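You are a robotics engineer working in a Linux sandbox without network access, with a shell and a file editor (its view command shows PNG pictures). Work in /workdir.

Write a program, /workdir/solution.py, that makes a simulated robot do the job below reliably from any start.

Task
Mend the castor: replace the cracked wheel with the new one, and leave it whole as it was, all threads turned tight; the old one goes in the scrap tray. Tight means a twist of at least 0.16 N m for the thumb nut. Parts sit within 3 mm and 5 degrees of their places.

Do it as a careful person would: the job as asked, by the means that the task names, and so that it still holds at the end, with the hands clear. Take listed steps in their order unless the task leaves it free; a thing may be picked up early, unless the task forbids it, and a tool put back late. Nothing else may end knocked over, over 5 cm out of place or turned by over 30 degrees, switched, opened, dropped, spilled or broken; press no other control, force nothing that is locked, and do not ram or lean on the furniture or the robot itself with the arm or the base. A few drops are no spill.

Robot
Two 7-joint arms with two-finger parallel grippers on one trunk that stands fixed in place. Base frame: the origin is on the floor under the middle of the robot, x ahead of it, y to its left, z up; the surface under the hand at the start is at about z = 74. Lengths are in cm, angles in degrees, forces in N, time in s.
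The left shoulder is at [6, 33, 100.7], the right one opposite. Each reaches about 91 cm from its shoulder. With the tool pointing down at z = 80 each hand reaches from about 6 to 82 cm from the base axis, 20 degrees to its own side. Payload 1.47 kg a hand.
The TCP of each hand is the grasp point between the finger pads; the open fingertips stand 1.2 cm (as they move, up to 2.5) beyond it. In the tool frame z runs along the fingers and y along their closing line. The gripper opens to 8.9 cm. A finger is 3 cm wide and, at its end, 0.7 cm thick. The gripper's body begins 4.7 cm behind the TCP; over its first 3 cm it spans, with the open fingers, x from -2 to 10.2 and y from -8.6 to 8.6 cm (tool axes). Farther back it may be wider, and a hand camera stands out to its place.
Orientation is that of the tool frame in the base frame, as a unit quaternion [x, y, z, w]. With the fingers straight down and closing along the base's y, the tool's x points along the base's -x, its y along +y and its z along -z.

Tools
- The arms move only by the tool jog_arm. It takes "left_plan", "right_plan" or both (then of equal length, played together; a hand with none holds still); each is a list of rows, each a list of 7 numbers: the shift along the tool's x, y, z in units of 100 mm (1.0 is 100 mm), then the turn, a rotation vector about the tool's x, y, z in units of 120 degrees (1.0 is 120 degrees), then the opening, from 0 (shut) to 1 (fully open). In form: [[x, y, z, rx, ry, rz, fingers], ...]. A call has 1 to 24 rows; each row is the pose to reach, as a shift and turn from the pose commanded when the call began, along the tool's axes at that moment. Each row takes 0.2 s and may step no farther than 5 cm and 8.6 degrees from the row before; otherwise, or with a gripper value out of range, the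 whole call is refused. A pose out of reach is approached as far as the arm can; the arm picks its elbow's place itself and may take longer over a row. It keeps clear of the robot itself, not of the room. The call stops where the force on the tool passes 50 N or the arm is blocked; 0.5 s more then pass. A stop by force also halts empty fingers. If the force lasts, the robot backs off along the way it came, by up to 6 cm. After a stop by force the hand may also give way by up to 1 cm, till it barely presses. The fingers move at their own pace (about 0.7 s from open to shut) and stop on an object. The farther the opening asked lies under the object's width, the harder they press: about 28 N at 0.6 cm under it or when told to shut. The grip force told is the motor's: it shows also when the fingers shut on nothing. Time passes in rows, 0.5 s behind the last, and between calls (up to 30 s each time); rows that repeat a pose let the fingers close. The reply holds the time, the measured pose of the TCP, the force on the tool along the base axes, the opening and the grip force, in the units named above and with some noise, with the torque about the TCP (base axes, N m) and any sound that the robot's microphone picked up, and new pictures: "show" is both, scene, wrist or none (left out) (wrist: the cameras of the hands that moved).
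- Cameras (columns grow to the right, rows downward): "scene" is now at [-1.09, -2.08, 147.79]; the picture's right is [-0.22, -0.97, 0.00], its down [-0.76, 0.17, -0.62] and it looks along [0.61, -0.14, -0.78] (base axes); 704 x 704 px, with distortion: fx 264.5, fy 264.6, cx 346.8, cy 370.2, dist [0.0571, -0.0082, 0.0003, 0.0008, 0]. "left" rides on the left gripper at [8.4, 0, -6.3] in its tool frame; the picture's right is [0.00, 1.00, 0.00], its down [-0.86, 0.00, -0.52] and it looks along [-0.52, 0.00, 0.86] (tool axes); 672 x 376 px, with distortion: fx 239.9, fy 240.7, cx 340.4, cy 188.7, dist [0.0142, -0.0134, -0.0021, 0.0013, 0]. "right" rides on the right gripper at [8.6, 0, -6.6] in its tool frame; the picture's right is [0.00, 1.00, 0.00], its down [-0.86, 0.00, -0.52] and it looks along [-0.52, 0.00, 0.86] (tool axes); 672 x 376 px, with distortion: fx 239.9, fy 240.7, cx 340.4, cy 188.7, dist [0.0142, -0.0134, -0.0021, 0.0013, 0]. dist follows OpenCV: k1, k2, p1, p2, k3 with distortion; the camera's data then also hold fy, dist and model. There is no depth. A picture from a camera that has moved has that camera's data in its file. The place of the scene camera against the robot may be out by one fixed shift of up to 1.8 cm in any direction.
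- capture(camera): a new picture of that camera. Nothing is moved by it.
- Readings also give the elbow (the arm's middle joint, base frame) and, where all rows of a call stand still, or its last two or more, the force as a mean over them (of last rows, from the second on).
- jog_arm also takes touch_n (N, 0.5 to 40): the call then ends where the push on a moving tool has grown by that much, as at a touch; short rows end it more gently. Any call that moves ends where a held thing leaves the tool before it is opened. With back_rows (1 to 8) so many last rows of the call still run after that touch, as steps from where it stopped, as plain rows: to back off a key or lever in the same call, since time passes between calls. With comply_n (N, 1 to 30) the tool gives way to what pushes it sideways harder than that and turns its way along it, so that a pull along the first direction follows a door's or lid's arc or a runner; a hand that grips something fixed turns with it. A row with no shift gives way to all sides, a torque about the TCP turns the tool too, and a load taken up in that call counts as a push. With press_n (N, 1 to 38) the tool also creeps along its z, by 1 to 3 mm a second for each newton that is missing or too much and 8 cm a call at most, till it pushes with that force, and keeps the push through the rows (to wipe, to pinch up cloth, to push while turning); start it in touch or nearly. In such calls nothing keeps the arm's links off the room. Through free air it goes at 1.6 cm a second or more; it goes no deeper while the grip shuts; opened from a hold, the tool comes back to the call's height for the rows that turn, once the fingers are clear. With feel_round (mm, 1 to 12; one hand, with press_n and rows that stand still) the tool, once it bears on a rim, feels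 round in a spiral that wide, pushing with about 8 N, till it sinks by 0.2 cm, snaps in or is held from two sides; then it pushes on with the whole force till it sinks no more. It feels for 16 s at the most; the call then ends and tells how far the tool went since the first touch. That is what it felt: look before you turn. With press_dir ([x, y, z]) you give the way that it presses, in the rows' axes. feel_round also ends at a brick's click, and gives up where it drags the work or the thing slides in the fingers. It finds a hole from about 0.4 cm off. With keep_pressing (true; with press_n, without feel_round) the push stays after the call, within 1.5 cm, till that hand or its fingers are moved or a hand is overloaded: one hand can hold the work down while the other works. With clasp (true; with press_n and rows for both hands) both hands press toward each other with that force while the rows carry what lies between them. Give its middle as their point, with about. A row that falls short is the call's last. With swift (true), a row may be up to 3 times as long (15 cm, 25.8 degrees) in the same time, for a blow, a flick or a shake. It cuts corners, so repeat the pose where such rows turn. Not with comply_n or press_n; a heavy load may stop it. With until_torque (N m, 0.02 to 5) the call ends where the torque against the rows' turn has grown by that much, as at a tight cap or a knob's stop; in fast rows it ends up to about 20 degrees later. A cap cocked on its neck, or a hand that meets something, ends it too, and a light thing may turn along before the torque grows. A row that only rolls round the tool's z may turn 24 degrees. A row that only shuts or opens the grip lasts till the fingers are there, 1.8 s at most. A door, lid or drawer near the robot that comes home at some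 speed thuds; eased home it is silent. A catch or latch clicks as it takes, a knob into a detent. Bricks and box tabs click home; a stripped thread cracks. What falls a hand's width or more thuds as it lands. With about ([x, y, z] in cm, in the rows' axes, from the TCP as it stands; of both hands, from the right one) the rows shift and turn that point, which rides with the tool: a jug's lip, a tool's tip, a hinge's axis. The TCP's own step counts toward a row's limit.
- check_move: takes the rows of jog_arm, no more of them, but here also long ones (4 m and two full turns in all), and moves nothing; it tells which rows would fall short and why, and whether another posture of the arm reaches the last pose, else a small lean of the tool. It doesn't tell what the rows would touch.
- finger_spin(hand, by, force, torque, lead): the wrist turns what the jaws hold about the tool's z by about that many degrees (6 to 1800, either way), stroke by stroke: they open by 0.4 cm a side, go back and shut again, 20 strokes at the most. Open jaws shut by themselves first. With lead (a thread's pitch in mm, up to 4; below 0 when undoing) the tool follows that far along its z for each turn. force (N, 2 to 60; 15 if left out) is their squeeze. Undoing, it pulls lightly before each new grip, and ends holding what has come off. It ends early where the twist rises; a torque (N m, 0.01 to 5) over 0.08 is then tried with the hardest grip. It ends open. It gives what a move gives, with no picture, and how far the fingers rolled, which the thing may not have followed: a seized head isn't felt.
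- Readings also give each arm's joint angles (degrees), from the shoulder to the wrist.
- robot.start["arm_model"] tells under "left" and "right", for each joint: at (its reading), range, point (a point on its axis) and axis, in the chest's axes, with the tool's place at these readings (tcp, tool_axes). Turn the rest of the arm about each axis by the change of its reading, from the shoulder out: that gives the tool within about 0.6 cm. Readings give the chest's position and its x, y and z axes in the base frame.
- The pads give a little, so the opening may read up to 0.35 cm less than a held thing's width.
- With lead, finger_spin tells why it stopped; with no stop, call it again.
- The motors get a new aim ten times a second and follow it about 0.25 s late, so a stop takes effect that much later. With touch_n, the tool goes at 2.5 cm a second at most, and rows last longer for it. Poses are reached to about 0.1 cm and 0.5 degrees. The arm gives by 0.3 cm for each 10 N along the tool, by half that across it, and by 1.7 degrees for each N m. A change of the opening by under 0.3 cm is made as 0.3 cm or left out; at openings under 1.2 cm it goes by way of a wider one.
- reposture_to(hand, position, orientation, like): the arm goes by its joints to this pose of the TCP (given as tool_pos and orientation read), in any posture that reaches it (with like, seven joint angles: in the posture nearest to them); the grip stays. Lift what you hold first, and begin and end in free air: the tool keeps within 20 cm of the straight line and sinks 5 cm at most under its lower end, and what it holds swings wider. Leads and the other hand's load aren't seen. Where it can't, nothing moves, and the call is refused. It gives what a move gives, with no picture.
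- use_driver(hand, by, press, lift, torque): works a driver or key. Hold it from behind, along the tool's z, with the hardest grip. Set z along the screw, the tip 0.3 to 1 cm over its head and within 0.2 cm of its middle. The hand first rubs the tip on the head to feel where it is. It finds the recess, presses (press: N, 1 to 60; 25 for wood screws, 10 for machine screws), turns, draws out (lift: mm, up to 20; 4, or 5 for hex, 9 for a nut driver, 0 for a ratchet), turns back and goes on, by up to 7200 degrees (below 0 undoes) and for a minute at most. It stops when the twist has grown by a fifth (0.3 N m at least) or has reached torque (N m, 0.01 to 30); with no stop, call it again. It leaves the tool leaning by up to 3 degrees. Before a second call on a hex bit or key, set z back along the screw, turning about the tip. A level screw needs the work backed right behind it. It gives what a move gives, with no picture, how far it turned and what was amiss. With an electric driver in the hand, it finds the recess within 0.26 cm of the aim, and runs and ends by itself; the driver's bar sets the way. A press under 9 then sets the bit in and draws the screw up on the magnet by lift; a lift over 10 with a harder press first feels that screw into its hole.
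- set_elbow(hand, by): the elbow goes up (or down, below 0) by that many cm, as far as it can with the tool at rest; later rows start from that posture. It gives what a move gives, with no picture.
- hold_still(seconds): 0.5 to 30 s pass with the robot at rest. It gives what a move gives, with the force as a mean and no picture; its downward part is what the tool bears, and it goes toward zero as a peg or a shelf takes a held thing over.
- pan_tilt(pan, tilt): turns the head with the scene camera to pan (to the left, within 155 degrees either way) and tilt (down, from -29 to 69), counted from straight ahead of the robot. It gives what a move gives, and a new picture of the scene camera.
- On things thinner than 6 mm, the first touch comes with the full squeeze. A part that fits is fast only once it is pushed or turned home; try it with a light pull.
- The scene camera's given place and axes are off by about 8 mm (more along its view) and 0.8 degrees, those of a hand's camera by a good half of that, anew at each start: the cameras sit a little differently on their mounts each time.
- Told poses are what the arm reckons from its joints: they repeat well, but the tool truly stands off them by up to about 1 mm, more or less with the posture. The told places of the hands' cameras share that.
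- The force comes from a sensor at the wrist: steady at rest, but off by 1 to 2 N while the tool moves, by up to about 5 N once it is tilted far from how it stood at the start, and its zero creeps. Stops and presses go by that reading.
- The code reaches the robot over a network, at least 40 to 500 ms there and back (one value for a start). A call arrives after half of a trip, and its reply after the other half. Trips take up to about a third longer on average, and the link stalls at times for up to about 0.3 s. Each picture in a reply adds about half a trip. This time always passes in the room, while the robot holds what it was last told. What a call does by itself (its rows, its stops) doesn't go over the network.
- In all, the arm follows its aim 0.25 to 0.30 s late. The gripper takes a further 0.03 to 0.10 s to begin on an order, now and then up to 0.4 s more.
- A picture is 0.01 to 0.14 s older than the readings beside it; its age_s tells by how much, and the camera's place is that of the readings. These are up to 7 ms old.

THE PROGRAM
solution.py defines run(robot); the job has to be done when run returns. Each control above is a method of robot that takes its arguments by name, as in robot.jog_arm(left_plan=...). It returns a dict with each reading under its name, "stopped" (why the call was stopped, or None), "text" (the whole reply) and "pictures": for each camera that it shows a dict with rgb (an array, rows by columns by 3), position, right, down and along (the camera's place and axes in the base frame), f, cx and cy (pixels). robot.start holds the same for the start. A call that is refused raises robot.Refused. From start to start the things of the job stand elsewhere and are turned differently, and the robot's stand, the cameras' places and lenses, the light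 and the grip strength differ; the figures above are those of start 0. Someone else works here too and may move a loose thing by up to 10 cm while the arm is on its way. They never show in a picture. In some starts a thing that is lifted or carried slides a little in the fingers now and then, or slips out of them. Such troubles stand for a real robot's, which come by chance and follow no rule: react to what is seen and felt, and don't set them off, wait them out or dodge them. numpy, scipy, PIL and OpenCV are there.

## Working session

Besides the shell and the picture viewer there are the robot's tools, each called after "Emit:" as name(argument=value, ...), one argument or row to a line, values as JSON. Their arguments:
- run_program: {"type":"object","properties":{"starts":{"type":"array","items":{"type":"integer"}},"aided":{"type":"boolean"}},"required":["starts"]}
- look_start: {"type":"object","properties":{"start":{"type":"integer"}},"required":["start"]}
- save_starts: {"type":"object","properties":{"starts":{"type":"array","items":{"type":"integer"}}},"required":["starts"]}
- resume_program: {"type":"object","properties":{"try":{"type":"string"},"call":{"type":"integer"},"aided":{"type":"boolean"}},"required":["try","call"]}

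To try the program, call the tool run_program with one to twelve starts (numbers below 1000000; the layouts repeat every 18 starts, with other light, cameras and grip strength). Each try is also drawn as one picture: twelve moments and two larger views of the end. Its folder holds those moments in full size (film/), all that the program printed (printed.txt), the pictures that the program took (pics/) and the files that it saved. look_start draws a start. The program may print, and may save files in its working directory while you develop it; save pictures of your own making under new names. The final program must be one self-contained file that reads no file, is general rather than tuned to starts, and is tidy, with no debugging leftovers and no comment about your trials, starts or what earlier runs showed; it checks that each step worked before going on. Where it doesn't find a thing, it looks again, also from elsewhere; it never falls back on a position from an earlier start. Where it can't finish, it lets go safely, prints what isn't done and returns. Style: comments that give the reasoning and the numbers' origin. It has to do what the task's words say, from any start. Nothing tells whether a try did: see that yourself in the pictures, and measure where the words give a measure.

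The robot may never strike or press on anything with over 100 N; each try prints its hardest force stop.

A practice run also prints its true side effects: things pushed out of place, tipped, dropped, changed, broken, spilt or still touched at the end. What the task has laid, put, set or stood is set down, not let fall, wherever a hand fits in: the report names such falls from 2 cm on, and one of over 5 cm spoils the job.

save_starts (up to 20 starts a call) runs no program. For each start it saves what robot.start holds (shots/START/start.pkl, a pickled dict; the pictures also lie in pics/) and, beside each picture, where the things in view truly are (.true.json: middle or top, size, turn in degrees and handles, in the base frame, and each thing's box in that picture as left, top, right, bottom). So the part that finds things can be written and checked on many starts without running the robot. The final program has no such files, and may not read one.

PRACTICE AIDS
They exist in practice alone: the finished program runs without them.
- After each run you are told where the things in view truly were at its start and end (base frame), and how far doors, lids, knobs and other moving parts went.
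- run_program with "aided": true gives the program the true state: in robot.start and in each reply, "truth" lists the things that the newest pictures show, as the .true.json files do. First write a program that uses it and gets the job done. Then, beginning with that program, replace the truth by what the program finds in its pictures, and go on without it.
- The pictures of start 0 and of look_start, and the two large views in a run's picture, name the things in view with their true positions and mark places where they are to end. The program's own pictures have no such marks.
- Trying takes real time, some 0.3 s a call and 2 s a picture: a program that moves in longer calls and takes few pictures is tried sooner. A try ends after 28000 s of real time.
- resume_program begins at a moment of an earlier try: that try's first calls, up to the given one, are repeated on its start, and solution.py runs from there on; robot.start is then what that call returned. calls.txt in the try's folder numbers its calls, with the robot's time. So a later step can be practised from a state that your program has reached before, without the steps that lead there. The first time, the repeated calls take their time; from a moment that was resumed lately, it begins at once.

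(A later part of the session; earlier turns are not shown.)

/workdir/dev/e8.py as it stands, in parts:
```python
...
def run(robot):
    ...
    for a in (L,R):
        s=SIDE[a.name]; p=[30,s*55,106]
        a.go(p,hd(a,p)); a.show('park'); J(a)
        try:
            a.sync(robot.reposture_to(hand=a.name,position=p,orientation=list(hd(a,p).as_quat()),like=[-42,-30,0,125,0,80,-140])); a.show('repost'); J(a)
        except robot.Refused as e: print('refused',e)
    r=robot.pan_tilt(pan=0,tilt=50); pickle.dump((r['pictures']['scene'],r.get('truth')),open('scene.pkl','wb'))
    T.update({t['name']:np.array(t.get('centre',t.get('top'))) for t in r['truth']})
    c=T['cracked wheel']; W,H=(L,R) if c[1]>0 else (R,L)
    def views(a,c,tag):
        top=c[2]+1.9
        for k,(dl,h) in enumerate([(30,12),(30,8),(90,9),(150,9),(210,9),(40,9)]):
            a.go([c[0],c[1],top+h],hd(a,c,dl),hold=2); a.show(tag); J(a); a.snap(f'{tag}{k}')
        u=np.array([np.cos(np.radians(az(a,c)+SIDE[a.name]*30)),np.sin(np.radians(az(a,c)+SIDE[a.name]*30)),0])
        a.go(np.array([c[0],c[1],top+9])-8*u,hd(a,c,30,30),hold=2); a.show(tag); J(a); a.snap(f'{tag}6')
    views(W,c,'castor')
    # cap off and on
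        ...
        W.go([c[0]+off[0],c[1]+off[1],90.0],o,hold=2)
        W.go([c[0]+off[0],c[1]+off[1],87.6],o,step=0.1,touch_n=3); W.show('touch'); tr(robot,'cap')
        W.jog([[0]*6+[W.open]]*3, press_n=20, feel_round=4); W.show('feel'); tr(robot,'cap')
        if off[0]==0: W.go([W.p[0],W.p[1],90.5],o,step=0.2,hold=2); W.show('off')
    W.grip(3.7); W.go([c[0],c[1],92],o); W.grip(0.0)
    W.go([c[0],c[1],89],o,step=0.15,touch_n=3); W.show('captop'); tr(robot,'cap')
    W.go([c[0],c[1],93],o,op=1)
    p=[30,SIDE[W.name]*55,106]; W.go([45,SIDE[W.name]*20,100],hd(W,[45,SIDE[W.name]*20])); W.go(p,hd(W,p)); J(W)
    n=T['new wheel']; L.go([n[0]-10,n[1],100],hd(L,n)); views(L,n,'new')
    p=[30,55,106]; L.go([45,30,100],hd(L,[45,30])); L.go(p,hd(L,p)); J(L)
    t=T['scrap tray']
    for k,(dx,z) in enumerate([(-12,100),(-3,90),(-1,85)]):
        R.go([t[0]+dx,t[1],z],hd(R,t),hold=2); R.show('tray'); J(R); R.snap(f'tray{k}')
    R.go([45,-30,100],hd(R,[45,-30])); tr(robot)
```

View /tmp/v.png

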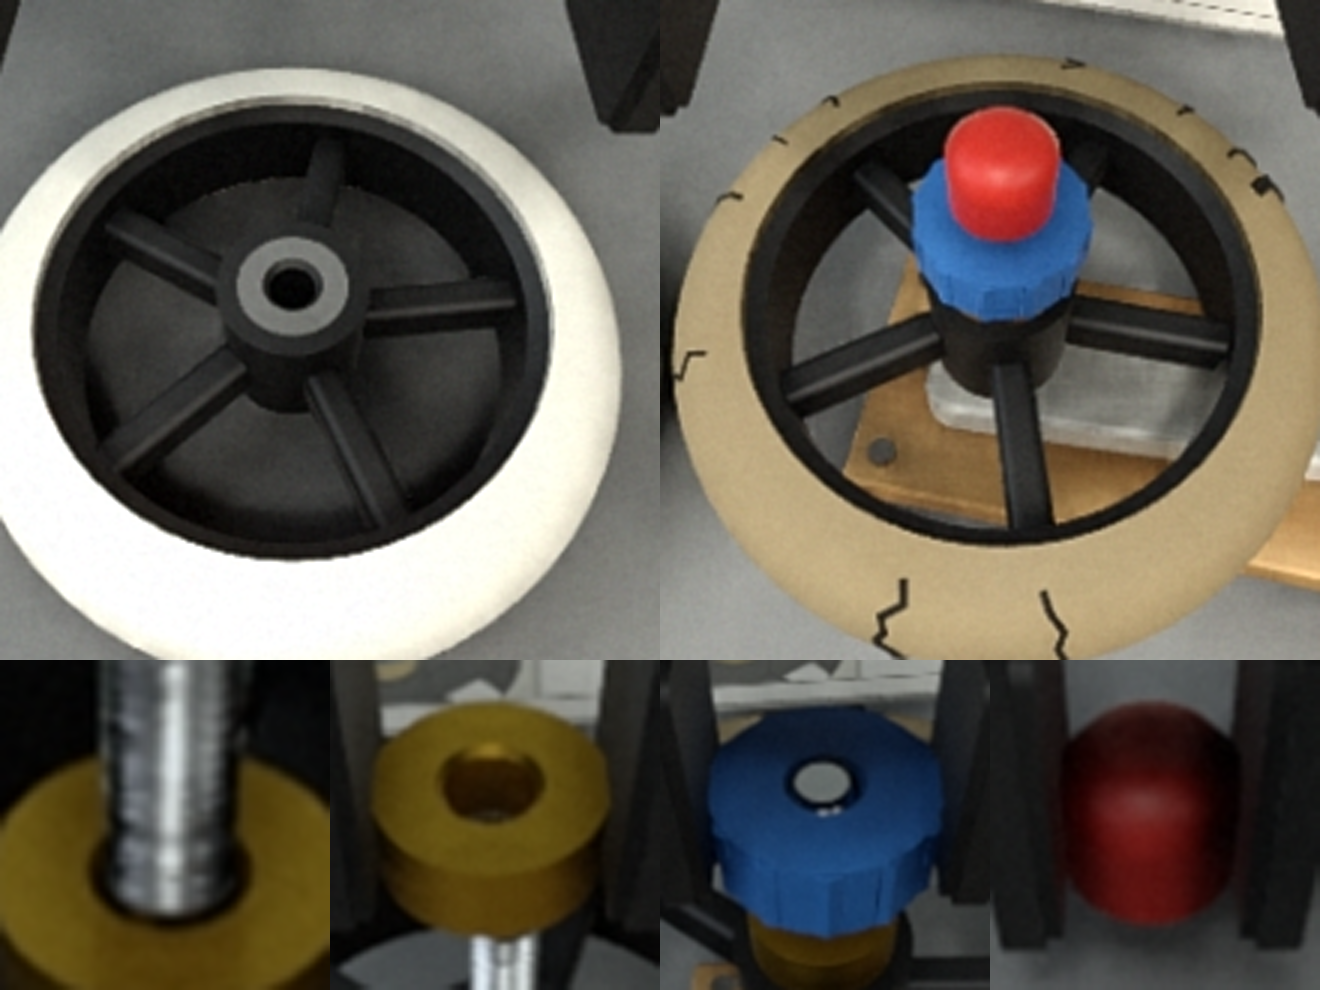

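```bash
cd /workdir; cat > dev/vis0.py <<'E'
import numpy as np, cv2, pickle
from scipy.spatial.transform import Rotation as Rot
from scipy.optimize import least_squares
from scipy.ndimage import map_coordinates, gaussian_filter1d

class View:
    def __init__(self, pic, fix=np.zeros(6)):
        rgb = pic['rgb'].astype(np.float32)
        few = rgb[::4, ::4].reshape(-1, 3)
        grey = np.median(few[(few.min(1) > 0.7 * few.max(1)) & (few.max(1) > 50) & (few.max(1) < 240)], axis=0)
        self.rgb = rgb * (120 / grey)
        self.told_at = np.array(pic['position'], float)
        self.told_axes = Rot.from_matrix(np.column_stack([pic['right'], pic['down'], pic['along']]))
        self.K = np.array([[pic['f'], 0, pic['cx']], [0, pic.get('fy', pic['f']), pic['cy']], [0, 0, 1.]])
        self.dist = np.array(pic.get('dist', np.zeros(5)), float)
        self.correct(fix)
    def correct(self, fix):
        self.at = self.told_at + self.told_axes.apply(fix[:3])
        self.axes = (self.told_axes * Rot.from_rotvec(fix[3:], degrees=True)).as_matrix()
    def project(self, pts):
        c = (np.asarray(pts, float) - self.at) @ self.axes
        depth = np.maximum(c[..., 2], 1e-3)
        x, y = c[..., 0] / depth, c[..., 1] / depth
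        k1, k2, p1, p2, k3 = self.dist
        r2 = np.minimum(x * x + y * y, 4.0)
        g = 1 + r2 * (k1 + r2 * (k2 + r2 * k3))
        u = x * g + 2 * p1 * x * y + p2 * (r2 + 2 * x * x)
        v = y * g + 2 * p2 * x * y + p1 * (r2 + 2 * y * y)
        return np.stack([u * self.K[0, 0] + self.K[0, 2], v * self.K[1, 1] + self.K[1, 2]], -1)
    def sample(self, uv):
        uv = uv.astype(np.float32)
        return np.stack([map_coordinates(self.rgb[..., c], [uv[..., 1], uv[..., 0]], order=1, cval=np.nan) for c in range(3)], -1)

def ring(r, z, n=48):
    a = np.arange(n) * 2 * np.pi / n
    return np.column_stack([r * np.cos(a), r * np.sin(a), np.full(n, z)])
def red(c): return c[..., 0] > 1.5 * np.maximum(c[..., 1], c[..., 2]) + 4
def blue(c): return (c[..., 2] > 1.5 * c[..., 0] + 4) & (c[..., 2] > 1.15 * c[..., 1])
def brass(c): return (c[..., 1] > 2.1 * c[..., 2] + 4) & (c[..., 1] > 0.6 * c[..., 0]) & (c[..., 1] < 1.02 * c[..., 0])

def outline(view, solid, place, spacing=2.0):
    uv = view.project(place(solid))
    k = cv2.convexHull(uv.astype(np.float32), returnPoints=False)[:, 0]
    k = np.append(k, k[0])
    side = np.diff(uv[k], axis=0); length = np.linalg.norm(side, axis=1)
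    run = np.concatenate([[0], np.cumsum(length)])
    n = int(np.clip(run[-1] / spacing, 24, 200))
    s = (np.arange(n) + 0.5) * run[-1] / n
    i = np.searchsorted(run, s) - 1
    share = ((s - run[i]) / length[i])[:, None]
    normal = side[i][:, ::-1] * [1, -1] / length[i][:, None]
    return solid[k[i]] * (1 - share) + solid[k[i + 1]] * share, normal

def edges(view, uv, normal, width, fits):
    t = np.arange(-width - 2.5, width + 2.51, 0.5)
    prof = gaussian_filter1d(view.sample(uv[:, None] + normal[:, None] * t[:, None]), 1.0, axis=1, mode='nearest')
    step = np.linalg.norm(prof[:, 2:] - prof[:, :-2], axis=2)[:, 3:-3]
    inner, outer = prof[:, :-8], prof[:, 8:]
    with np.errstate(invalid='ignore'):
        peak = (step[:, 1:-1] >= step[:, :-2]) & (step[:, 1:-1] >= step[:, 2:]) & fits(inner, outer)[:, 1:-1] & (step[:, 1:-1] > 4)
    score = np.where(peak, step[:, 1:-1], 0)
    j = score.argmax(1) + 1; row = np.arange(len(uv))
    a, b, c = step[row, j - 1], step[row, j], step[row, j + 1]
    off = t[4:-4][j] + 0.25 * (a - c) / np.minimum(a - 2 * b + c, -1e-6)
    return uv + normal * off[:, None], score.max(1) > 0
def hue_edge(f): return lambda i, o: f(i) & ~f(o)
def tyre_edge(i, o): return (o[..., 0] > 1.8 * i[..., 0] + 10) & (i.max(-1) < 80) & (o[..., 0] > 0.9 * o[..., 2]) & (o[..., 1] > 0.7 * o[..., 0])
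def bearing_edge(i, o): return (i.min(-1) > 1.3 * o.max(-1) + 3)
E
cat > dev/dim.py <<'E'
import sys; sys.path.insert(0,'dev')
from vis0 import *
import json
D=dict(rin=6.2,drop=0.25,rb=1.3,zb=1.9,nr=1.78,nh=0.7,cr=1.04,cz1=0.4,cr2=0.9,cr3=0.55)
def shapes(D):
    return dict(nut=np.vstack([ring(D['nr'],-D['nh']),ring(D['nr'],D['nh'])]),
      cap=np.vstack([ring(D['cr'],-0.9),ring(D['cr'],D['cz1']),ring(D['cr2'],0.75),ring(D['cr3'],0.9)]))
def tyre_pts(v,c,D):
    a=np.arange(160)*2*np.pi/160; u=np.column_stack([np.cos(a),np.sin(a),0*a])
    far=((c+u*D['rin']-v.at)*u).sum(1)>0
    return u,far
def obs(v,kind,c,D,w):
    if kind in('nut','cap'):
        S=shapes(D)[kind]
        # keep barycentric by augmenting with identity
        uv=v.project(S+c); k=cv2.convexHull(uv.astype(np.float32),returnPoints=False)[:,0]
        P,n=outline(v,np.hstack([S,np.eye(len(S))]),lambda s:s[:,:3]+c)
        o,ok=edges(v,v.project(P[:,:3]+c),n,w,hue_edge(blue if kind=='nut' else red))
        Wt=P[ok,3:]
        return (lambda c,D:Wt@shapes(D)[kind]+c),o[ok],n[ok]
    u,far=tyre_pts(v,c,D)
    if kind=='tyre': f=lambda c,D,u=u,far=far:c+u*D['rin']+np.outer(1.9-far*D['drop'],[0,0,1]); e=tyre_edge
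    else: u=u[::4]; f=lambda c,D,u=u:c+u*D['rb']+[0,0,D['zb']]; e=bearing_edge
    uv=v.project(f(c,D)); t=np.roll(uv,-1,0)-np.roll(uv,1,0); n=t[:,::-1]*[1,-1]; n/=np.linalg.norm(n,axis=1)[:,None]
    n*=np.sign(((uv-uv.mean(0))*n).sum(1))[:,None]
    o,ok=edges(v,uv,n,w,e)
    return (lambda c,D:f(c,D)[ok]),o[ok],n[ok]
for s in (0,2,11,16):
  for tag in ('castor','new'):
    data=[pickle.load(open(f'runs/009_start{s}/{tag}{k}.pkl','rb')) for k in range(7)]
    T={t['name']:np.array(t['centre']) for d in data for t in d[1] if 'centre' in t}
    V=[View(d[0]) for d in data]
    c0=T['cracked wheel' if tag=='castor' else 'new wheel']
    kinds={'tyre':0,'nut':3.7,'cap':5.8} if tag=='castor' else {'tyre':0,'bear':0}
    keys=['rin','drop','nr','nh','cr','cz1','cr2','cr3'] if tag=='castor' else ['rin','drop','rb','zb']
    x=np.r_[np.zeros(6),c0,[D[k] for k in keys],0,0]
    def un(x): d=dict(D); d.update(zip(keys,x[9:])); return d
    def cen(x,k): return x[6:9]+[0,0,kinds[k]+(x[-2] if k=='nut' else x[-1] if k=='cap' else 0)]
    for it,w in enumerate((14,8,4,2,2)):
        O=[]
        for v in V:
            v.correct(x[:6]); O.append({k:obs(v,k,cen(x,k),un(x),w) for k in kinds})
        x0=np.r_[np.zeros(6),c0,[D[k] for k in keys],0,0]
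        def res(x,split=False):
            r=[]
            for v,o in zip(V,O):
                v.correct(x[:6])
                for k,(f,q,n) in o.items(): r.append(((v.project(f(cen(x,k),un(x)))-q)*n).sum(1))
            if split: return r
            return np.concatenate(r+[(x[9:]-x0[9:])*(100 if it<2 else 1)])
        x=least_squares(res,x,loss='soft_l1',f_scale=0.4).x
    r=res(x,True)
    print(s,tag,'fix',x[:6].round(2),'err',(x[6:9]-c0).round(3),{k:round(float(v),3) for k,v in zip(keys,x[9:])},x[-2:].round(2),'med',[round(float(np.median(np.abs(np.concatenate(r[i::len(kinds)])))),2) for i in range(len(kinds))])
E
time python3 dev/dim.py
```

```text
0 castor fix [0.11 0.26 0.14 0.36 0.41 0.23] err [0.146 0.073 0.116] {'rin': 6.039, 'drop': 0.055, 'nr': 1.864, 'nh': 0.67, 'cr': 1.051, 'cz1': 0.59, 'cr2': 0.858, 'cr3': 0.439} [ 0.01 -0.01] med [0.11, 0.37, 0.18]
0 new fix [ 0.35  0.05 -1.83 -0.19 -0.08  0.54] err [ 0.034 -0.028  0.009] {'rin': 6.144, 'drop': 0.315, 'rb': 1.344, 'zb': 1.838} [0. 0.] med [0.38, 0.17]
2 castor fix [-0.1   0.36 -0.6  -0.55 -0.5   0.05] err [-0.099 -0.2   -0.062] {'rin': 5.964, 'drop': 0.067, 'nr': 1.84, 'nh': 0.667, 'cr': 1.035, 'cz1': 0.594, 'cr2': 0.944, 'cr3': 0.438} [-0.03 -0.08] med [0.13, 0.36, 0.2]
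2 new fix [ 0.6  -0.62 -0.44 -0.93 -0.1   0.05] err [-0.108 -0.034 -0.001] {'rin': 6.12, 'drop': 0.266, 'rb': 1.34, 'zb': 1.929} [0. 0.] med [0.23, 0.1]
11 castor fix [ 0.02  0.29  0.17  0.1   0.27 -0.13] err [-0.145  0.028 -0.046] {'rin': 5.987, 'drop': 0.082, 'nr': 1.843, 'nh': 0.662, 'cr': 1.039, 'cz1': 0.588, 'cr2': 0.883, 'cr3': 0.384} [-0.03 -0.06] med [0.11, 0.45, 0.18]
11 new fix [-0.01  0.16 -0.23 -0.51  0.34 -0.41] err [-0.179  0.013  0.061] {'rin': 6.103, 'drop': 0.354, 'rb': 1.332, 'zb': 1.858} [0. 0.] med [0.38, 0.19]
16 castor fix [ 0.11 -0.35 -0.44  0.04  0.46 -0.16] err [ 0.003 -0.044  0.004] {'rin': 5.913, 'drop': 0.058, 'nr': 1.832, 'nh': 0.674, 'cr': 1.025, 'cz1': 0.601, 'cr2': 0.866, 'cr3': 0.409} [-0.03 -0.08] med [0.09, 0.34, 0.19]
16 new fix [ 0.21 -0.48 -0.61 -0.19  0.18 -0.28] err [ 0.037 -0.033 -0.012] {'rin': 6.002, 'drop': 0.302, 'rb': 1.331, 'zb': 1.825} [0. 0.] med [0.33, 0.13]
real	0m31.497s
user	0m51.091s
sys	0m1.103s
```

```bash
cd /workdir; for s in 0 2 11; do grep '^grip\|^feel\|^captop' runs/009_start$s/printed.txt | cut -c1-150; done; python3 - <<'E'
import pickle,numpy as np
from scipy.spatial.transform import Rotation as Rot
for s in (0,2):
  for k in ['castor%d'%i for i in range(7)]+['capgrip0','capgrip1','capoff']:
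    pic,t,p,q=pickle.load(open(f'runs/009_start{s}/{k}.pkl','rb'))
    R=Rot.from_quat(q); A=Rot.from_matrix(np.column_stack([pic['right'], pic['down'], pic['along']]))
    print(s,k,R.inv().apply(pic['position']-p).round(2),(R.inv()*A).as_rotvec(degrees=True).round(2),pic['age_s'])
E
```

```text
grip t 38.6 right [66.02, -5.04, 88.23] F [-0.9, -2.6, 0.6] T [-0.04, -0.02, 0.0] w 2.04 g 27.4 J7 -130.1
feel t 52.4 right [66.04, -5.07, 88.21] F [0.1, -0.3, 0.4] T [0.05, -0.02, -0.02] w 2.04 g 27.2 J7 -129.9
feel t 63.9 right [66.04, -5.07, 88.2] F [0.2, -0.5, 0.5] T [0.08, -0.03, -0.02] w 2.07 g 27.5 J7 -130.2
captop t 71.6 right [66.03, -5.02, 89.86] F [-0.2, -0.5, 0.9] T [0.06, 0.0, 0.02] w 0.0 g 22.5 J7 -130.5
grip t 39.1 right [61.03, -10.07, 88.22] F [-0.6, -0.6, 2.3] T [-0.02, 0.01, 0.0] w 2.08 g 27.3 J7 -130.6
feel t 50.5 right [61.01, -10.05, 88.23] F [0.3, -0.2, 0.3] T [0.02, -0.06, -0.03] w 2.08 g 28.3 J7 -130.2
feel t 64.2 right [60.99, -10.07, 88.21] F [0.4, -0.5, 1.3] T [0.06, -0.03, -0.02] w 2.08 g 27.3 J7 -130.0
captop t 74.2 right [61.03, -10.01, 89.84] F [-0.2, 0.3, 0.3] T [0.0, 0.01, 0.01] w 0.0 g 22.6 J7 -130.5
grip t 38.8 left [71.06, 10.0, 88.15] F [0.3, -0.1, 0.5] T [-0.03, 0.02, -0.03] w 2.08 g 16.7 J7 -131.8
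feel t 54.1 left [71.04, 10.03, 88.13] F [0.7, 0.5, 0.7] T [-0.09, 0.06, 0.01] w 2.08 g 16.4 J7 -132.0
feel t 65.7 left [71.09, 10.04, 88.13] F [-1.0, 0.4, 1.8] T [0.0, 0.1, 0.01] w 2.08 g 16.9 J7 -132.1
captop t 75.5 left [70.97, 10.04, 89.87] F [0.4, 0.4, 0.6] T [-0.05, 0.07, 0.0] w 0.0 g 22.4 J7 -132.2
0 castor0 [ 8.54  0.15 -6.63] [-24.46 -24.34  87.57] 0.019
0 castor1 [ 8.55  0.13 -6.61] [-24.44 -24.45  87.46] 0.044
0 castor2 [ 8.7   0.17 -6.59] [-24.54 -24.36  87.56] 0.03
0 castor3 [ 8.79  0.01 -6.6 ] [-24.34 -24.38  87.56] 0.017
0 castor4 [ 8.76 -0.15 -6.61] [-24.44 -24.31  87.42] 0.023
0 castor5 [ 8.58  0.19 -6.63] [-24.52 -24.37  87.57] 0.039
0 castor6 [ 8.53  0.17 -6.6 ] [-24.47 -24.36  87.64] 0.033
0 capgrip0 [ 8.54  0.15 -6.62] [-24.48 -24.34  87.61] 0.047
0 capgrip1 [ 8.53  0.14 -6.62] [-24.45 -24.32  87.59] 0.04
0 capoff [ 8.57  0.15 -6.59] [-24.45 -24.42  87.5 ] 0.019
2 castor0 [ 8.73 -0.13 -6.6 ] [-24.28 -24.41  87.63] 0.049
2 castor1 [ 8.73 -0.16 -6.63] [-24.34 -24.37  87.5 ] 0.026
2 castor2 [ 8.56 -0.15 -6.64] [-24.38 -24.35  87.52] 0.051
2 castor3 [ 8.48 -0.04 -6.61] [-24.42 -24.44  87.48] 0.04
2 castor4 [ 8.53  0.14 -6.66] [-24.45 -24.33  87.55] 0.049
2 castor5 [ 8.69 -0.14 -6.58] [-24.34 -24.36  87.6 ] 0.05
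2 castor6 [ 8.71 -0.14 -6.64] [-24.37 -24.41  87.56] 0.047
2 capgrip0 [ 8.74 -0.17 -6.6 ] [-24.4  -24.34  87.45] 0.053
2 capgrip1 [ 8.73 -0.17 -6.61] [-24.31 -24.29  87.46] 0.053
2 capoff [ 8.71 -0.16 -6.61] [-24.38 -24.34  87.47] 0.021
```

```bash
cd /workdir; python3 - <<'E'
s=open('dev/dim.py').read()
s=s.replace("    V=[View(d[0]) for d in data]\n","""    V=[View(d[0]) for d in data]
    t0=V[0].told_axes.inv().apply(V[0].told_at-data[0][2])
    for v,d in zip(V,data): v.told_at=d[2]+v.told_axes.apply(t0)
""")
s=s.replace("for s in (0,2,11,16):","SEL=eval(sys.argv[1]); FREE=float(sys.argv[2])\nfor s in (0,2,11,16):").replace("for k in range(7)]","for k in SEL]").replace("(100 if it<2 else 1)","(100 if it<2 else FREE)")
s=s.replace("D=dict(rin=6.2,drop=0.25,rb=1.3,zb=1.9,nr=1.78,nh=0.7,cr=1.04,cz1=0.4,cr2=0.9,cr3=0.55)","D=dict(rin=6.05,drop=0.15,rb=1.335,zb=1.88,nr=1.84,nh=0.68,cr=1.04,cz1=0.59,cr2=0.88,cr3=0.42)")
open('dev/dim.py','w').write(s)
E
export OMP_NUM_THREADS=1; (python3 dev/dim.py "range(7)" 1 > /tmp/a.txt &  python3 dev/dim.py "[0,2,3]" 300 > /tmp/b.txt; wait); cat /tmp/a.txt; cut -c1-80 /tmp/b.txt
```

```text
0 castor fix [-0.08  0.11  0.24  0.34  0.55  0.11] err [ 0.029 -0.058  0.03 ] {'rin': 6.017, 'drop': 0.063, 'nr': 1.86, 'nh': 0.666, 'cr': 1.044, 'cz1': 0.591, 'cr2': 0.847, 'cr3': 0.42} [-0.   -0.03] med [0.14, 0.39, 0.25]
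0 new fix [ 0.42 -0.01 -1.34 -0.03 -0.21  0.67] err [-0.006  0.016 -0.108] {'rin': 6.03, 'drop': 0.322, 'rb': 1.318, 'zb': 1.821} [0. 0.] med [0.41, 0.16]
2 castor fix [ 0.05  0.5  -0.63 -0.45 -0.49  0.  ] err [ 0.023 -0.073 -0.055] {'rin': 5.983, 'drop': 0.081, 'nr': 1.845, 'nh': 0.666, 'cr': 1.039, 'cz1': 0.591, 'cr2': 0.84, 'cr3': 0.442} [-0.03 -0.06] med [0.09, 0.35, 0.18]
2 new fix [ 0.43 -0.65 -0.66 -1.32  0.07  0.23] err [-0.063 -0.077  0.105] {'rin': 6.13, 'drop': 0.173, 'rb': 1.346, 'zb': 1.985} [0. 0.] med [0.23, 0.13]
11 castor fix [-0.12  0.26  0.09 -0.07  0.46 -0.3 ] err [-0.098 -0.032 -0.07 ] {'rin': 6.01, 'drop': 0.062, 'nr': 1.854, 'nh': 0.661, 'cr': 1.045, 'cz1': 0.587, 'cr2': 0.827, 'cr3': 0.395} [-0.02 -0.05] med [0.12, 0.44, 0.19]
11 new fix [ 0.08  0.11 -0.26 -0.77 -0.15 -0.  ] err [-0.129 -0.052  0.085] {'rin': 6.087, 'drop': 0.289, 'rb': 1.331, 'zb': 1.904} [0. 0.] med [0.31, 0.16]
16 castor fix [ 0.25 -0.39 -0.42 -0.01  0.17  0.18] err [-0.005  0.01  -0.032] {'rin': 5.912, 'drop': 0.047, 'nr': 1.832, 'nh': 0.673, 'cr': 1.026, 'cz1': 0.576, 'cr2': 0.793, 'cr3': 0.393} [-0.03 -0.08] med [0.14, 0.35, 0.22]
16 new fix [ 0.18 -0.46 -0.48 -0.16  0.41 -0.54] err [ 0.046  0.023 -0.008] {'rin': 5.966, 'drop': 0.285, 'rb': 1.323, 'zb': 1.829} [0. 0.] med [0.33, 0.15]
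0 castor fix [-1.26 -0.22  1.15  0.85  4.77 -7.06] err [ 0.045 -0.079 -1.02 ] {'
0 new fix [ -6.32   9.21 -10.2    0.75  25.3  -41.23] err [-0.015 -0.018 12.691]
2 castor fix [ 1.04 -0.84  1.78  0.05 -4.04  6.04] err [-0.006 -0.068 -3.039] {'
2 new fix [ -6.5    4.13  -0.57   1.07  27.34 -46.34] err [ 0.01  -0.113  3.189]
11 castor fix [-1.57 -2.85  5.72  0.56  5.73 -9.22] err [-0.137 -0.07  -6.636] {
11 new fix [  6.46   1.73   5.28   1.1  -27.98  44.83] err [-0.152  0.03  -3.204
16 castor fix [ 0.15  0.93 -2.54  0.61  0.53 -0.15] err [-0.022  0.025  2.13 ] {
16 new fix [ -3.79 -14.    24.84   0.07  14.14 -23.57] err [  0.09    0.046 -27.
```

```bash
cd /workdir; python3 - <<'E'
import sys; sys.path.insert(0,'dev')
from vis0 import *
out=[]
for s in (2,11):
    pic=pickle.load(open(f'runs/009_start{s}/scene.pkl','rb'))[0]
    v=View(pic)
    xs=np.arange(120,10,-0.3); ys=np.arange(90,-90,-0.3)
    X,Y=np.meshgrid(xs,ys,indexing='ij')
    im=np.nan_to_num(v.sample(v.project(np.dstack([X,Y,X*0+74])))).clip(0,255).astype(np.uint8)[...,::-1].copy()
    for x in range(20,120,10): cv2.putText(im,str(x),(0,int((120-x)/.3)),0,0.35,(0,255,255))
    for y in range(-80,90,20): cv2.putText(im,str(y),(int((90-y)/.3),360),0,0.35,(0,255,255))
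    out.append(np.hstack([pic['rgb'][130:130+im.shape[0],:,::-1],im]))
cv2.imwrite('/tmp/v.png',np.vstack(out))
E
```

```text
(no output)
```

View /tmp/v.png

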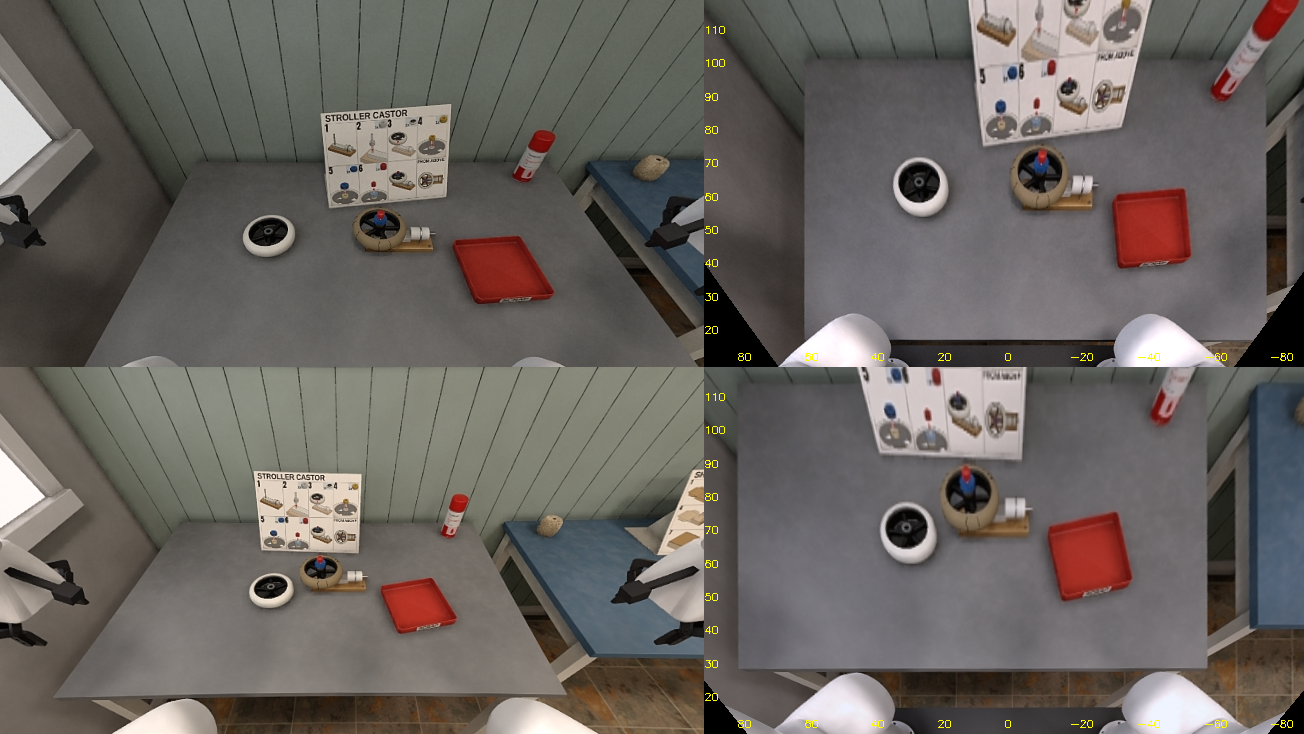

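```bash
cd /workdir; cat > dev/p1_vision.py <<'E'
"""Mend the castor: strip the axle, scrap the cracked wheel, and build it up again.

From the bottom up the axle carries a spacer (which stays), the wheel, a brass
collar, a blue thumb nut and a red push-on cap, as the leaflet shows.  Every part
is found by fitting its outline to the pictures of the hand cameras, which are
first calibrated on the work itself.  Lengths are in cm, angles in degrees.
"""
from dataclasses import dataclass

import cv2
import numpy as np
from scipy.ndimage import gaussian_filter1d, map_coordinates
from scipy.optimize import least_squares
from scipy.spatial.transform import Rotation

UP = np.array([0.0, 0.0, 1.0])
TABLE = 74.0  # The task's rough figure; a touch on the cap replaces it.


class Snag(Exception):
    """A step didn't work out; the state is looked at afresh and the step redone."""


def unit(v):
    return np.asarray(v, float) / np.linalg.norm(v)


def turn(axis, degrees):
    return Rotation.from_rotvec(unit(axis) * degrees, degrees=True)


def swing(a, b):
    """The shortest rotation that takes direction a to direction b."""
    return Rotation.align_vectors([b], [a])[0]


def apart(a, b):
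    """The distance of two points seen from above."""
    return float(np.hypot(a[0] - b[0], a[1] - b[1]))


def at_height(point, z):
    return np.array([point[0], point[1], z], float)


@dataclass
class Pose:
    """A thing's middle and its rotation; the thing's own z is its axis."""
    at: np.ndarray
    rot: Rotation = Rotation.identity()

    @property
    def axis(self):
        return self.rot.apply(UP)

    @property
    def tilt(self):
        return float(np.degrees(np.arccos(np.clip(self.axis[2], -1, 1))))

    def place(self, points):
        return points @ self.rot.as_matrix().T + self.at


# ---------------------------------------------------------------------- pictures

class View:
    """A picture, balanced so that the table is neutral grey, and its camera."""

    def __init__(self, picture, origin=None, mount=np.zeros(6)):
        rgb = picture["rgb"].astype(np.float32)
        few = rgb[::4, ::4].reshape(-1, 3)
        high = few.max(1)
        grey = few[(few.min(1) > 0.7 * high) & (high > 50) & (high < 240)]
        self.rgb = rgb * (120 / np.median(grey, axis=0)) if len(grey) else rgb
        self.origin = np.array(picture["position"] if origin is None else origin, float)
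        self.told_axes = Rotation.from_matrix(
            np.column_stack([picture["right"], picture["down"], picture["along"]]))
        self.focal = np.array([picture["f"], picture.get("fy", picture["f"])])
        self.middle = np.array([picture["cx"], picture["cy"]])
        self.dist = np.array(picture.get("dist", np.zeros(5)), float)
        self.set_mount(mount)

    def set_mount(self, mount):
        """mount: the lens's offset from the origin, then its twist, in camera axes."""
        self.at = self.origin + self.told_axes.apply(mount[:3])
        self.axes = (self.told_axes * Rotation.from_rotvec(mount[3:], degrees=True)).as_matrix()

    def project(self, points):
        local = (points - self.at) @ self.axes
        depth = np.maximum(local[..., 2], 1e-3)
        x, y = local[..., 0] / depth, local[..., 1] / depth
        k1, k2, p1, p2, k3 = self.dist
        r2 = np.minimum(x * x + y * y, 4.0)  # The lens model folds back beyond the corners.
        gain = 1 + r2 * (k1 + r2 * (k2 + r2 * k3))
        u = x * gain + 2 * p1 * x * y + p2 * (r2 + 2 * x * x)
        v = y * gain + 2 * p2 * x * y + p1 * (r2 + 2 * y * y)
        return np.stack([u, v], -1) * self.focal + self.middle

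    def ray(self, pixel):
        seen = (np.array(pixel, float) - self.middle) / self.focal
        x, y = cv2.undistortPoints(seen.reshape(1, 1, 2), np.eye(3), self.dist)[0, 0]
        return self.axes @ unit([x, y, 1.0])

    def colours(self, pixels):
        """The colours at these pixels; NaN outside the picture."""
        where = [pixels[..., 1], pixels[..., 0]]
        return np.stack([map_coordinates(self.rgb[..., c], where, order=1, cval=np.nan)
                         for c in range(3)], -1)

    def plan(self, grid, z):
        """The picture as seen from straight above, for things at height z."""
        return self.colours(self.project(grid.points(z)))


class Grid:
    """A rectangle of the table top, in square cells."""

    def __init__(self, low, high, cell):
        self.cell = cell
        self.x, self.y = np.meshgrid(np.arange(low[0], high[0], cell),
                                     np.arange(low[1], high[1], cell), indexing="ij")

    def points(self, z):
        return np.dstack([self.x, self.y, np.full_like(self.x, z)])

    def away(self, point):
        return np.hypot(self.x - point[0], self.y - point[1])

    def best(self, score, z):
        cell = np.unravel_index(np.argmax(score), score.shape)
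        return np.array([self.x[cell], self.y[cell], z]), float(score[cell])


# Colours are told by ratios, which hold in the fingers' shadow too.  The added 4
# keeps the grain of black surfaces out.

def red(c):
    return c[..., 0] > 1.5 * np.maximum(c[..., 1], c[..., 2]) + 4


def blue(c):
    return (c[..., 2] > 1.5 * c[..., 0] + 4) & (c[..., 2] > 1.15 * c[..., 1])


def brass(c):
    return ((c[..., 1] > 2.1 * c[..., 2] + 4) & (c[..., 1] > 0.6 * c[..., 0])
            & (c[..., 1] < 1.02 * c[..., 0]))


def bare(c):
    """The table top, in light or in soft shadow."""
    low, high = c.min(-1), c.max(-1)
    return (low > 0.85 * high) & (low > 65) & (high < 175)


# ------------------------------------------------------------------------ shapes

def circle(radius, z, count=40):
    angle = np.arange(count) * 2 * np.pi / count
    return np.column_stack([radius * np.cos(angle), radius * np.sin(angle), np.full(count, z)])


def find_edges(view, pixels, normals, width, suits):
    """Search up to width px along each normal for the sharpest change of colour
    that suits(colour 2 px inside, colour 2 px outside).  Gives places and hits."""
    along = np.arange(-width - 2.5, width + 2.6, 0.5)
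    line = view.colours(pixels[:, None] + normals[:, None] * along[:, None])
    line = gaussian_filter1d(line, 1.0, axis=1, mode="nearest")
    change = np.linalg.norm(line[:, 5:-3] - line[:, 3:-5], axis=2)
    before, here, after = change[:, :-2], change[:, 1:-1], change[:, 2:]
    peak = (here >= before) & (here >= after) & (here > 4)
    score = np.where(peak & suits(line[:, 1:-9], line[:, 9:-1]), here, 0)
    best = np.arange(len(pixels)), score.argmax(1)
    # The top of the parabola through the peak gives a tenth of a pixel.
    bend = np.minimum(before[best] - 2 * here[best] + after[best], -1e-6)
    shift = along[5:-5][best[1]] + 0.25 * (before[best] - after[best]) / bend
    return pixels + normals * shift[:, None], score[best] > 0


class Solid:
    """A convex thing of one colour, known by its outline."""

    def __init__(self, corners, hue):
        self.corners, self.hue = np.vstack(corners), hue

    def marks(self, view, pose, width):
        """Points of the outline (own axes), where they show, normals, and hits."""
        pixels = view.project(pose.place(self.corners))
        hull = cv2.convexHull(pixels.astype(np.float32), returnPoints=False)[:, 0]
        start, end = hull, np.roll(hull, -1)
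        sides = pixels[end] - pixels[start]
        lengths = np.maximum(np.linalg.norm(sides, axis=1), 1e-9)
        run = np.cumsum(lengths)
        count = int(np.clip(run[-1] / 2, 24, 160))
        way = (np.arange(count) + 0.5) * run[-1] / count
        side = np.searchsorted(run, way)
        rest = ((run[side] - way) / lengths[side])[:, None]
        points = self.corners[start[side]] * rest + self.corners[end[side]] * (1 - rest)
        normals = sides[side][:, ::-1] * [1, -1] / lengths[side][:, None]
        seen, hit = find_edges(view, view.project(pose.place(points)), normals, width,
                               lambda inner, outer: self.hue(inner) & ~self.hue(outer))
        return points, seen, normals, hit


class Wheel:
    """A wheel, known by the circle where tyre and black rim meet, and by the steel
    bearing in its black hub.  The figures are from calibrated close-ups."""
    RIM, BEARING, TOP = 6.03, 1.33, 1.88

    def __init__(self, bearing=True):
        self.circles = [(circle(self.RIM, self.TOP, 120), self.tyre_edge)]
        if bearing:
            self.circles.append((circle(self.BEARING, self.TOP, 40), self.bearing_edge))

    @staticmethod
    def tyre_edge(inner, outer):
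        return ((outer[..., 0] > 1.8 * inner[..., 0] + 10) & (inner.max(-1) < 85)
                & (outer[..., 0] > 0.9 * outer[..., 2]) & (outer[..., 1] > 0.7 * outer[..., 0]))

    @staticmethod
    def bearing_edge(inner, outer):
        return inner.min(-1) > 1.3 * outer.max(-1) + 3

    def marks(self, view, pose, width):
        found = []
        for points, suits in self.circles:
            pixels = view.project(pose.place(points))
            ahead = np.roll(pixels, -1, 0) - np.roll(pixels, 1, 0)
            normals = ahead[:, ::-1] * [1, -1] / (np.linalg.norm(ahead, axis=1)[:, None] + 1e-9)
            normals *= np.sign(((pixels - pixels.mean(0)) * normals).sum())
            seen, hit = find_edges(view, pixels, normals, width, suits)
            found.append((points, seen, normals, hit))
        return [np.concatenate(column) for column in zip(*found)]


def fit(views, model, start, spread, widths=(10, 5, 2.5, 2)):
    """Adjust the numbers x, from start, till the shapes that model(x) lists as
    (shape, pose) lie on their edges in all views.  spread tells how far off each
    number may be at the start.  Gives x and the share of the outlines that agree."""
    start = np.array(start, float)

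    def misses(x, marks):
        poses = [pose for _, pose in model(x)]
        return np.concatenate([
            ((view.project(poses[k].place(points[hit])) - seen[hit]) * normals[hit]).sum(1)
            for view, k, (points, seen, normals, hit) in marks])

    x = start
    for width in widths:
        marks = [(view, k, shape.marks(view, pose, width))
                 for k, (shape, pose) in enumerate(model(x)) for view in views]
        x = least_squares(lambda x: np.append(misses(x, marks), (x - start) / spread), x,
                          loss="cauchy", f_scale=max(0.5, width / 4), max_nfev=12).x
    total = sum(len(mark[0]) for _, _, mark in marks)
    return x, float((np.abs(misses(x, marks)) < 1.2).sum() / total)


def fit_pose(views, shape, guess, shift, lean, widths=(10, 5, 2.5, 2)):
    """Fit one thing near a guess; shift (x, y, z) and lean tell what is uncertain."""
    def pose(x):
        return Pose(guess.at + x[:3], Rotation.from_rotvec([*x[3:], 0], degrees=True) * guess.rot)

    x, share = fit(views, lambda x: [(shape, pose(x))], np.zeros(5), [*shift, lean, lean], widths)
    return pose(x), share


@dataclass(eq=False)
class Part:
    name: str
    shape: object
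    width: float   # Where the fingers take it.
    half: float    # Half its height.
    seat: float    # Its middle over the table when it is fitted.
    radius: float  # Its size on the table.
    tips: float    # The fingertips' place along its axis, from its middle.


# Sizes are measured in close-ups and by touch.  Small parts are taken with the tips
# 1.5 mm over their underside; wheels by the hub, 1.5 mm over the spokes.
CAP = Part("cap", Solid([circle(1.04, -0.9), circle(1.04, 0.57), circle(0.84, 0.75),
                         circle(0.42, 0.88)], red), 2.07, 0.9, 12.5, 1.05, -0.75)
NUT = Part("thumb nut", Solid([circle(1.84, -0.67), circle(1.84, 0.67)], blue),
           3.6, 0.7, 10.4, 1.85, -0.55)
COLLAR = Part("collar", Solid([circle(1.4, -0.55), circle(1.4, 0.55)], brass),
              2.8, 0.55, 9.15, 1.4, -0.4)
OLD = Part("cracked wheel", Wheel(), 3.6, 1.9, 6.7, 8.0, 0.8)
NEW = Part("new wheel", Wheel(), 3.6, 1.9, 6.7, 8.0, 0.8)
COVERED_WHEEL = Wheel(bearing=False)
AXLE_TOP = 12.6  # Over the table.
PITCH = 1.5      # mm; the nut rises by this much for each turn.


def rounded_square(half, z, corner=1.2):
    arc = circle(corner, z, 16)
    arc[:, :2] += np.sign(arc[:, :2].round(6)) * (half - corner)
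    return arc


TRAY_HALF, TRAY_RIM, TRAY_FLOOR = 10.25, 3.0, 0.4
TRAY = Solid([rounded_square(TRAY_HALF, TRAY_RIM), rounded_square(TRAY_HALF - 0.3, 0.0)], red)


# ------------------------------------------------------------ rough search for things

def spot_wheel(view, grid, z, part):
    """The best match for a ring of this wheel's tyre round a dark rim, topped at z."""
    plan = np.nan_to_num(view.plan(grid, z)).astype(np.float32)
    light = np.log(plan[..., 0] + 20)
    warmth = (plan[..., 0] - plan[..., 2]) / (plan[..., 0] + 20)

    def round_about(layer, radius):
        return np.array([cv2.warpAffine(layer, np.array([[1, 0, -y], [0, 1, -x]]), layer.shape[::-1],
                                        borderMode=cv2.BORDER_REPLICATE)
                         for x, y, _ in circle(radius / grid.cell, 0, 16)])

    # The lower quartile round the ring forgives a finger in the way, but not a mere arc.
    contrast = np.quantile(round_about(light, 6.6) - round_about(light, 5.4), 0.25, axis=0)
    tan = np.median(round_about(warmth, 6.7), axis=0) > 0.15
    return grid.best(np.where(tan == (part is OLD), contrast, 0), z - part.half)


def spot_tray(view, grid, table):
    """The square of the tray's size that covers most red and least bare table."""
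    plan = view.plan(grid, table + TRAY_RIM)
    votes = red(plan).astype(np.float32) - bare(plan)
    size = int(3 * TRAY_HALF / grid.cell) | 1
    found = []
    for yaw in range(0, 90, 6):
        corners = turn(UP, yaw).apply(rounded_square(TRAY_HALF, 0))[:, 1::-1] / grid.cell + size // 2
        mask = cv2.fillConvexPoly(np.zeros((size, size), np.float32), corners.round().astype(np.int32), 1)
        score = cv2.filter2D(votes, -1, mask / mask.sum(), borderType=cv2.BORDER_CONSTANT)
        middle, share = grid.best(score, table)
        found.append((Pose(middle, turn(UP, yaw)), share))
    return max(found, key=lambda pair: pair[1])


def fit_tray(view, guess):
    def pose(x):
        return Pose(guess.at + [x[0], x[1], 0], turn(UP, x[2]) * guess.rot)

    near = np.linalg.norm(guess.at - view.at) < 45
    x, share = fit([view], lambda x: [(TRAY, pose(x))], np.zeros(3), [3, 3, 10],
                   (24, 12, 6, 3) if near else (6, 3, 2))
    return pose(x), share


def spot_blobs(view, part):
    """Patches of a small part's colour, each as a ray and the distance at which the
    part would look that large."""
    mask = cv2.morphologyEx(part.shape.hue(view.rgb).astype(np.uint8), cv2.MORPH_OPEN, np.ones((2, 2)))
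    area = 2.2 * part.radius * (part.radius + part.half)  # Its outline, seen aslant.
    blobs = []
    for contour in cv2.findContours(mask, cv2.RETR_EXTERNAL, cv2.CHAIN_APPROX_NONE)[0]:
        hull = cv2.convexHull(contour)
        moments = cv2.moments(hull)
        if moments["m00"] >= 4:
            ray = view.ray(np.array([moments["m10"], moments["m01"]]) / moments["m00"] - 0.5)
            pixels = moments["m00"] + cv2.arcLength(hull, True) / 2
            slant = ray @ view.axes[:, 2]
            blobs.append((ray, view.focal[0] * np.sqrt(area / (pixels * slant ** 3))))
    return blobs
E
cat > dev/t1.py <<'E'
import sys,pickle,time,json
exec(open('dev/p1_vision.py').read())
def truths(s):
    T={}
    for c in ['scene','left','right']:
        for t in json.load(open(f'shots/{s}/pics/000_{c}.true.json'))['things']: T[t['name']]=t
    return T
g=Grid((20,-70),(95,70),0.4)
for s in (0,2,11,16):
    T=truths(s); P=lambda n:np.array(T[n].get('centre',T[n].get('top')))
    v=View(pickle.load(open(f'runs/009_start{s}/scene.pkl','rb'))[0]); t=time.time()
    a,sa=spot_wheel(v,g,82.6,OLD); b,sb=spot_wheel(v,g,77.8,NEW); c,sc=spot_tray(v,g,74); c2,sc2=fit_tray(v,c)
    print(s,'scene',(a-P('cracked wheel')).round(1),round(sa,2),(b-P('new wheel')).round(1),round(sb,2),(c.at-P('scrap tray'))[:2].round(1),round(sc,2),(c2.at-P('scrap tray'))[:2].round(1),round(sc2,2),round(time.time()-t,1))
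    for k in range(3):
        d=pickle.load(open(f'runs/009_start{s}/tray{k}.pkl','rb')); v=View(d[0]); p=P('scrap tray')
        c,sc=spot_tray(v,Grid(p-25,p+25,0.4),74); c2,sc2=fit_tray(v,c)
        print('   tray',(c.at-p)[:2].round(1),round(sc,2),(c2.at-p)[:2].round(1),round(sc2,2),round((c2.rot.as_rotvec(degrees=True)[2]-T['scrap tray']['yaw']+45)%90-45,1),end='')
    print()
    for k,part,n in (('new0',NEW,'new wheel'),('castor0',OLD,'cracked wheel')):
        d=pickle.load(open(f'runs/009_start{s}/{k}.pkl','rb')); v=View(d[0]); p=P(n)
        a,sa=spot_wheel(v,Grid(p-22,p+22,0.25),p[2]+1.9,part); f,sf=fit_pose([v],part.shape if part is NEW else COVERED_WHEEL,Pose(a),(1,1,1),3)
        o,so=spot_wheel(v,Grid(p-22,p+22,0.25),p[2]+1.9,OLD if part is NEW else NEW)
        print('  ',k,(a-p).round(1),round(sa,2),(f.at-p).round(2),round(f.tilt,1),round(sf,2),'other',round(so,2),end='')
    print()
    d=pickle.load(open(f'runs/009_start{s}/castor0.pkl','rb')); v=View(d[0])
    for part,n in ((CAP,'axle cap'),(NUT,'thumb nut')):
        for ray,dist in spot_blobs(v,part):
            q=v.at+ray*dist
            if np.linalg.norm(q-P(n))<8: print('   blob',n,(q-P(n)).round(1),round(dist,1),end='')
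    print()
E
python3 dev/t1.py
```

```text
0 scene [ 0.4  0.6 -0. ] 0.51 [-0.   0.8 -0. ] 1.23 [0.2 0.8] 1.0 [0.6 0.5] 0.89 2.3
   tray [-0.2 -0.2] 0.99 [-0.4  0.1] 0.77 -0.4   tray [-0.2 -0.2] 0.99 [-0.3  0.1] 0.72 -0.3   tray [-0.2  0.2] 0.96 [-0.3  0.1] 0.4 -0.2
   new0 [ 0.  -0.2  0. ] 0.7 [ 0.77 -0.32 -1.51] 0.7 1.0 other 0.02   castor0 [-0.5  0.   0. ] 1.27 [-0.04 -0.2   0.11] 0.8 0.92 other 0.05
   blob axle cap [-0.3 -0.1  0.6] 16.3   blob thumb nut [-0.8 -0.   1.2] 17.4
2 scene [-0.2  0.8 -0. ] 0.6 [-0.3  0.4 -0. ] 1.24 [-0.3  1.4] 0.99 [-0.2  1. ] 0.88 0.6
   tray [-0.6  0.2] 0.88 [-0.4  0.3] 0.42 0.5   tray [-0.6  1. ] 0.79 [0.1 0. ] 0.46 0.6   tray [0.2 1.4] 0.73 [0.2 1.4] 0.34 0.5
   new0 [ 0.  -0.5  0. ] 1.84 [ 0.38 -0.44 -0.11] 2.3 0.94 other 0.0   castor0 [-0.8  0.   0. ] 0.65 [-0.16  0.1  -1.14] 0.6 0.82 other 0.05
   blob axle cap [-0.3  0.1 -0.6] 17.4   blob thumb nut [-0.8  0.2 -0. ] 18.5
11 scene [ 2.2 -0.4 -0. ] 0.76 [ 1.8 -0.2 -0. ] 1.27 [ 1.7 -0.3] 1.0 [ 1.9 -0.6] 0.89 0.6
   tray [-0.6  0.2] 0.99 [-0.4  0.6] 0.57 0.4   tray [-0.2  0.2] 0.99 [-0.8  0.7] 0.48 0.4   tray [-0.2  0.2] 0.97 [-0.9  0.8] 0.37 0.4
   new0 [-0.8 -0.2  0. ] 1.46 [-0.39 -0.21 -0.36] 2.3 0.97 other 0.23   castor0 [-1.  -0.2  0. ] 1.24 [-0.65 -0.14 -0.61] 7.1 0.71 other 0.19
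   blob axle cap [-0.4 -0.1  0.1] 16.9   blob thumb nut [-1.  -0.2  1. ] 17.7
16 scene [-2.   2.2 -0. ] 0.68 [-1.6  2.3 -0. ] 1.31 [-2.9  2.4] 0.99 [-2.8  2.3] 0.87 0.5
   tray [-0.6  0.6] 0.99 [-0.3  0.8] 0.58 -1.2   tray [-0.2  0.6] 0.98 [-0.5  0.9] 0.53 -1.0   tray [-0.2  0.6] 0.97 [-0.4  0.9] 0.34 -1.5
   new0 [ 0.2 -0.2  0. ] 1.32 [ 0.83 -0.04 -0.68] 0.8 1.0 other 0.01   castor0 [ 0.  -0.2  0. ] 0.91 [ 0.78 -0.26 -0.61] 0.3 0.91 other 0.07
   blob axle cap [ 0.3 -0.2  0.4] 16.8   blob thumb nut [-0.1 -0.2  0.7] 18.2
```

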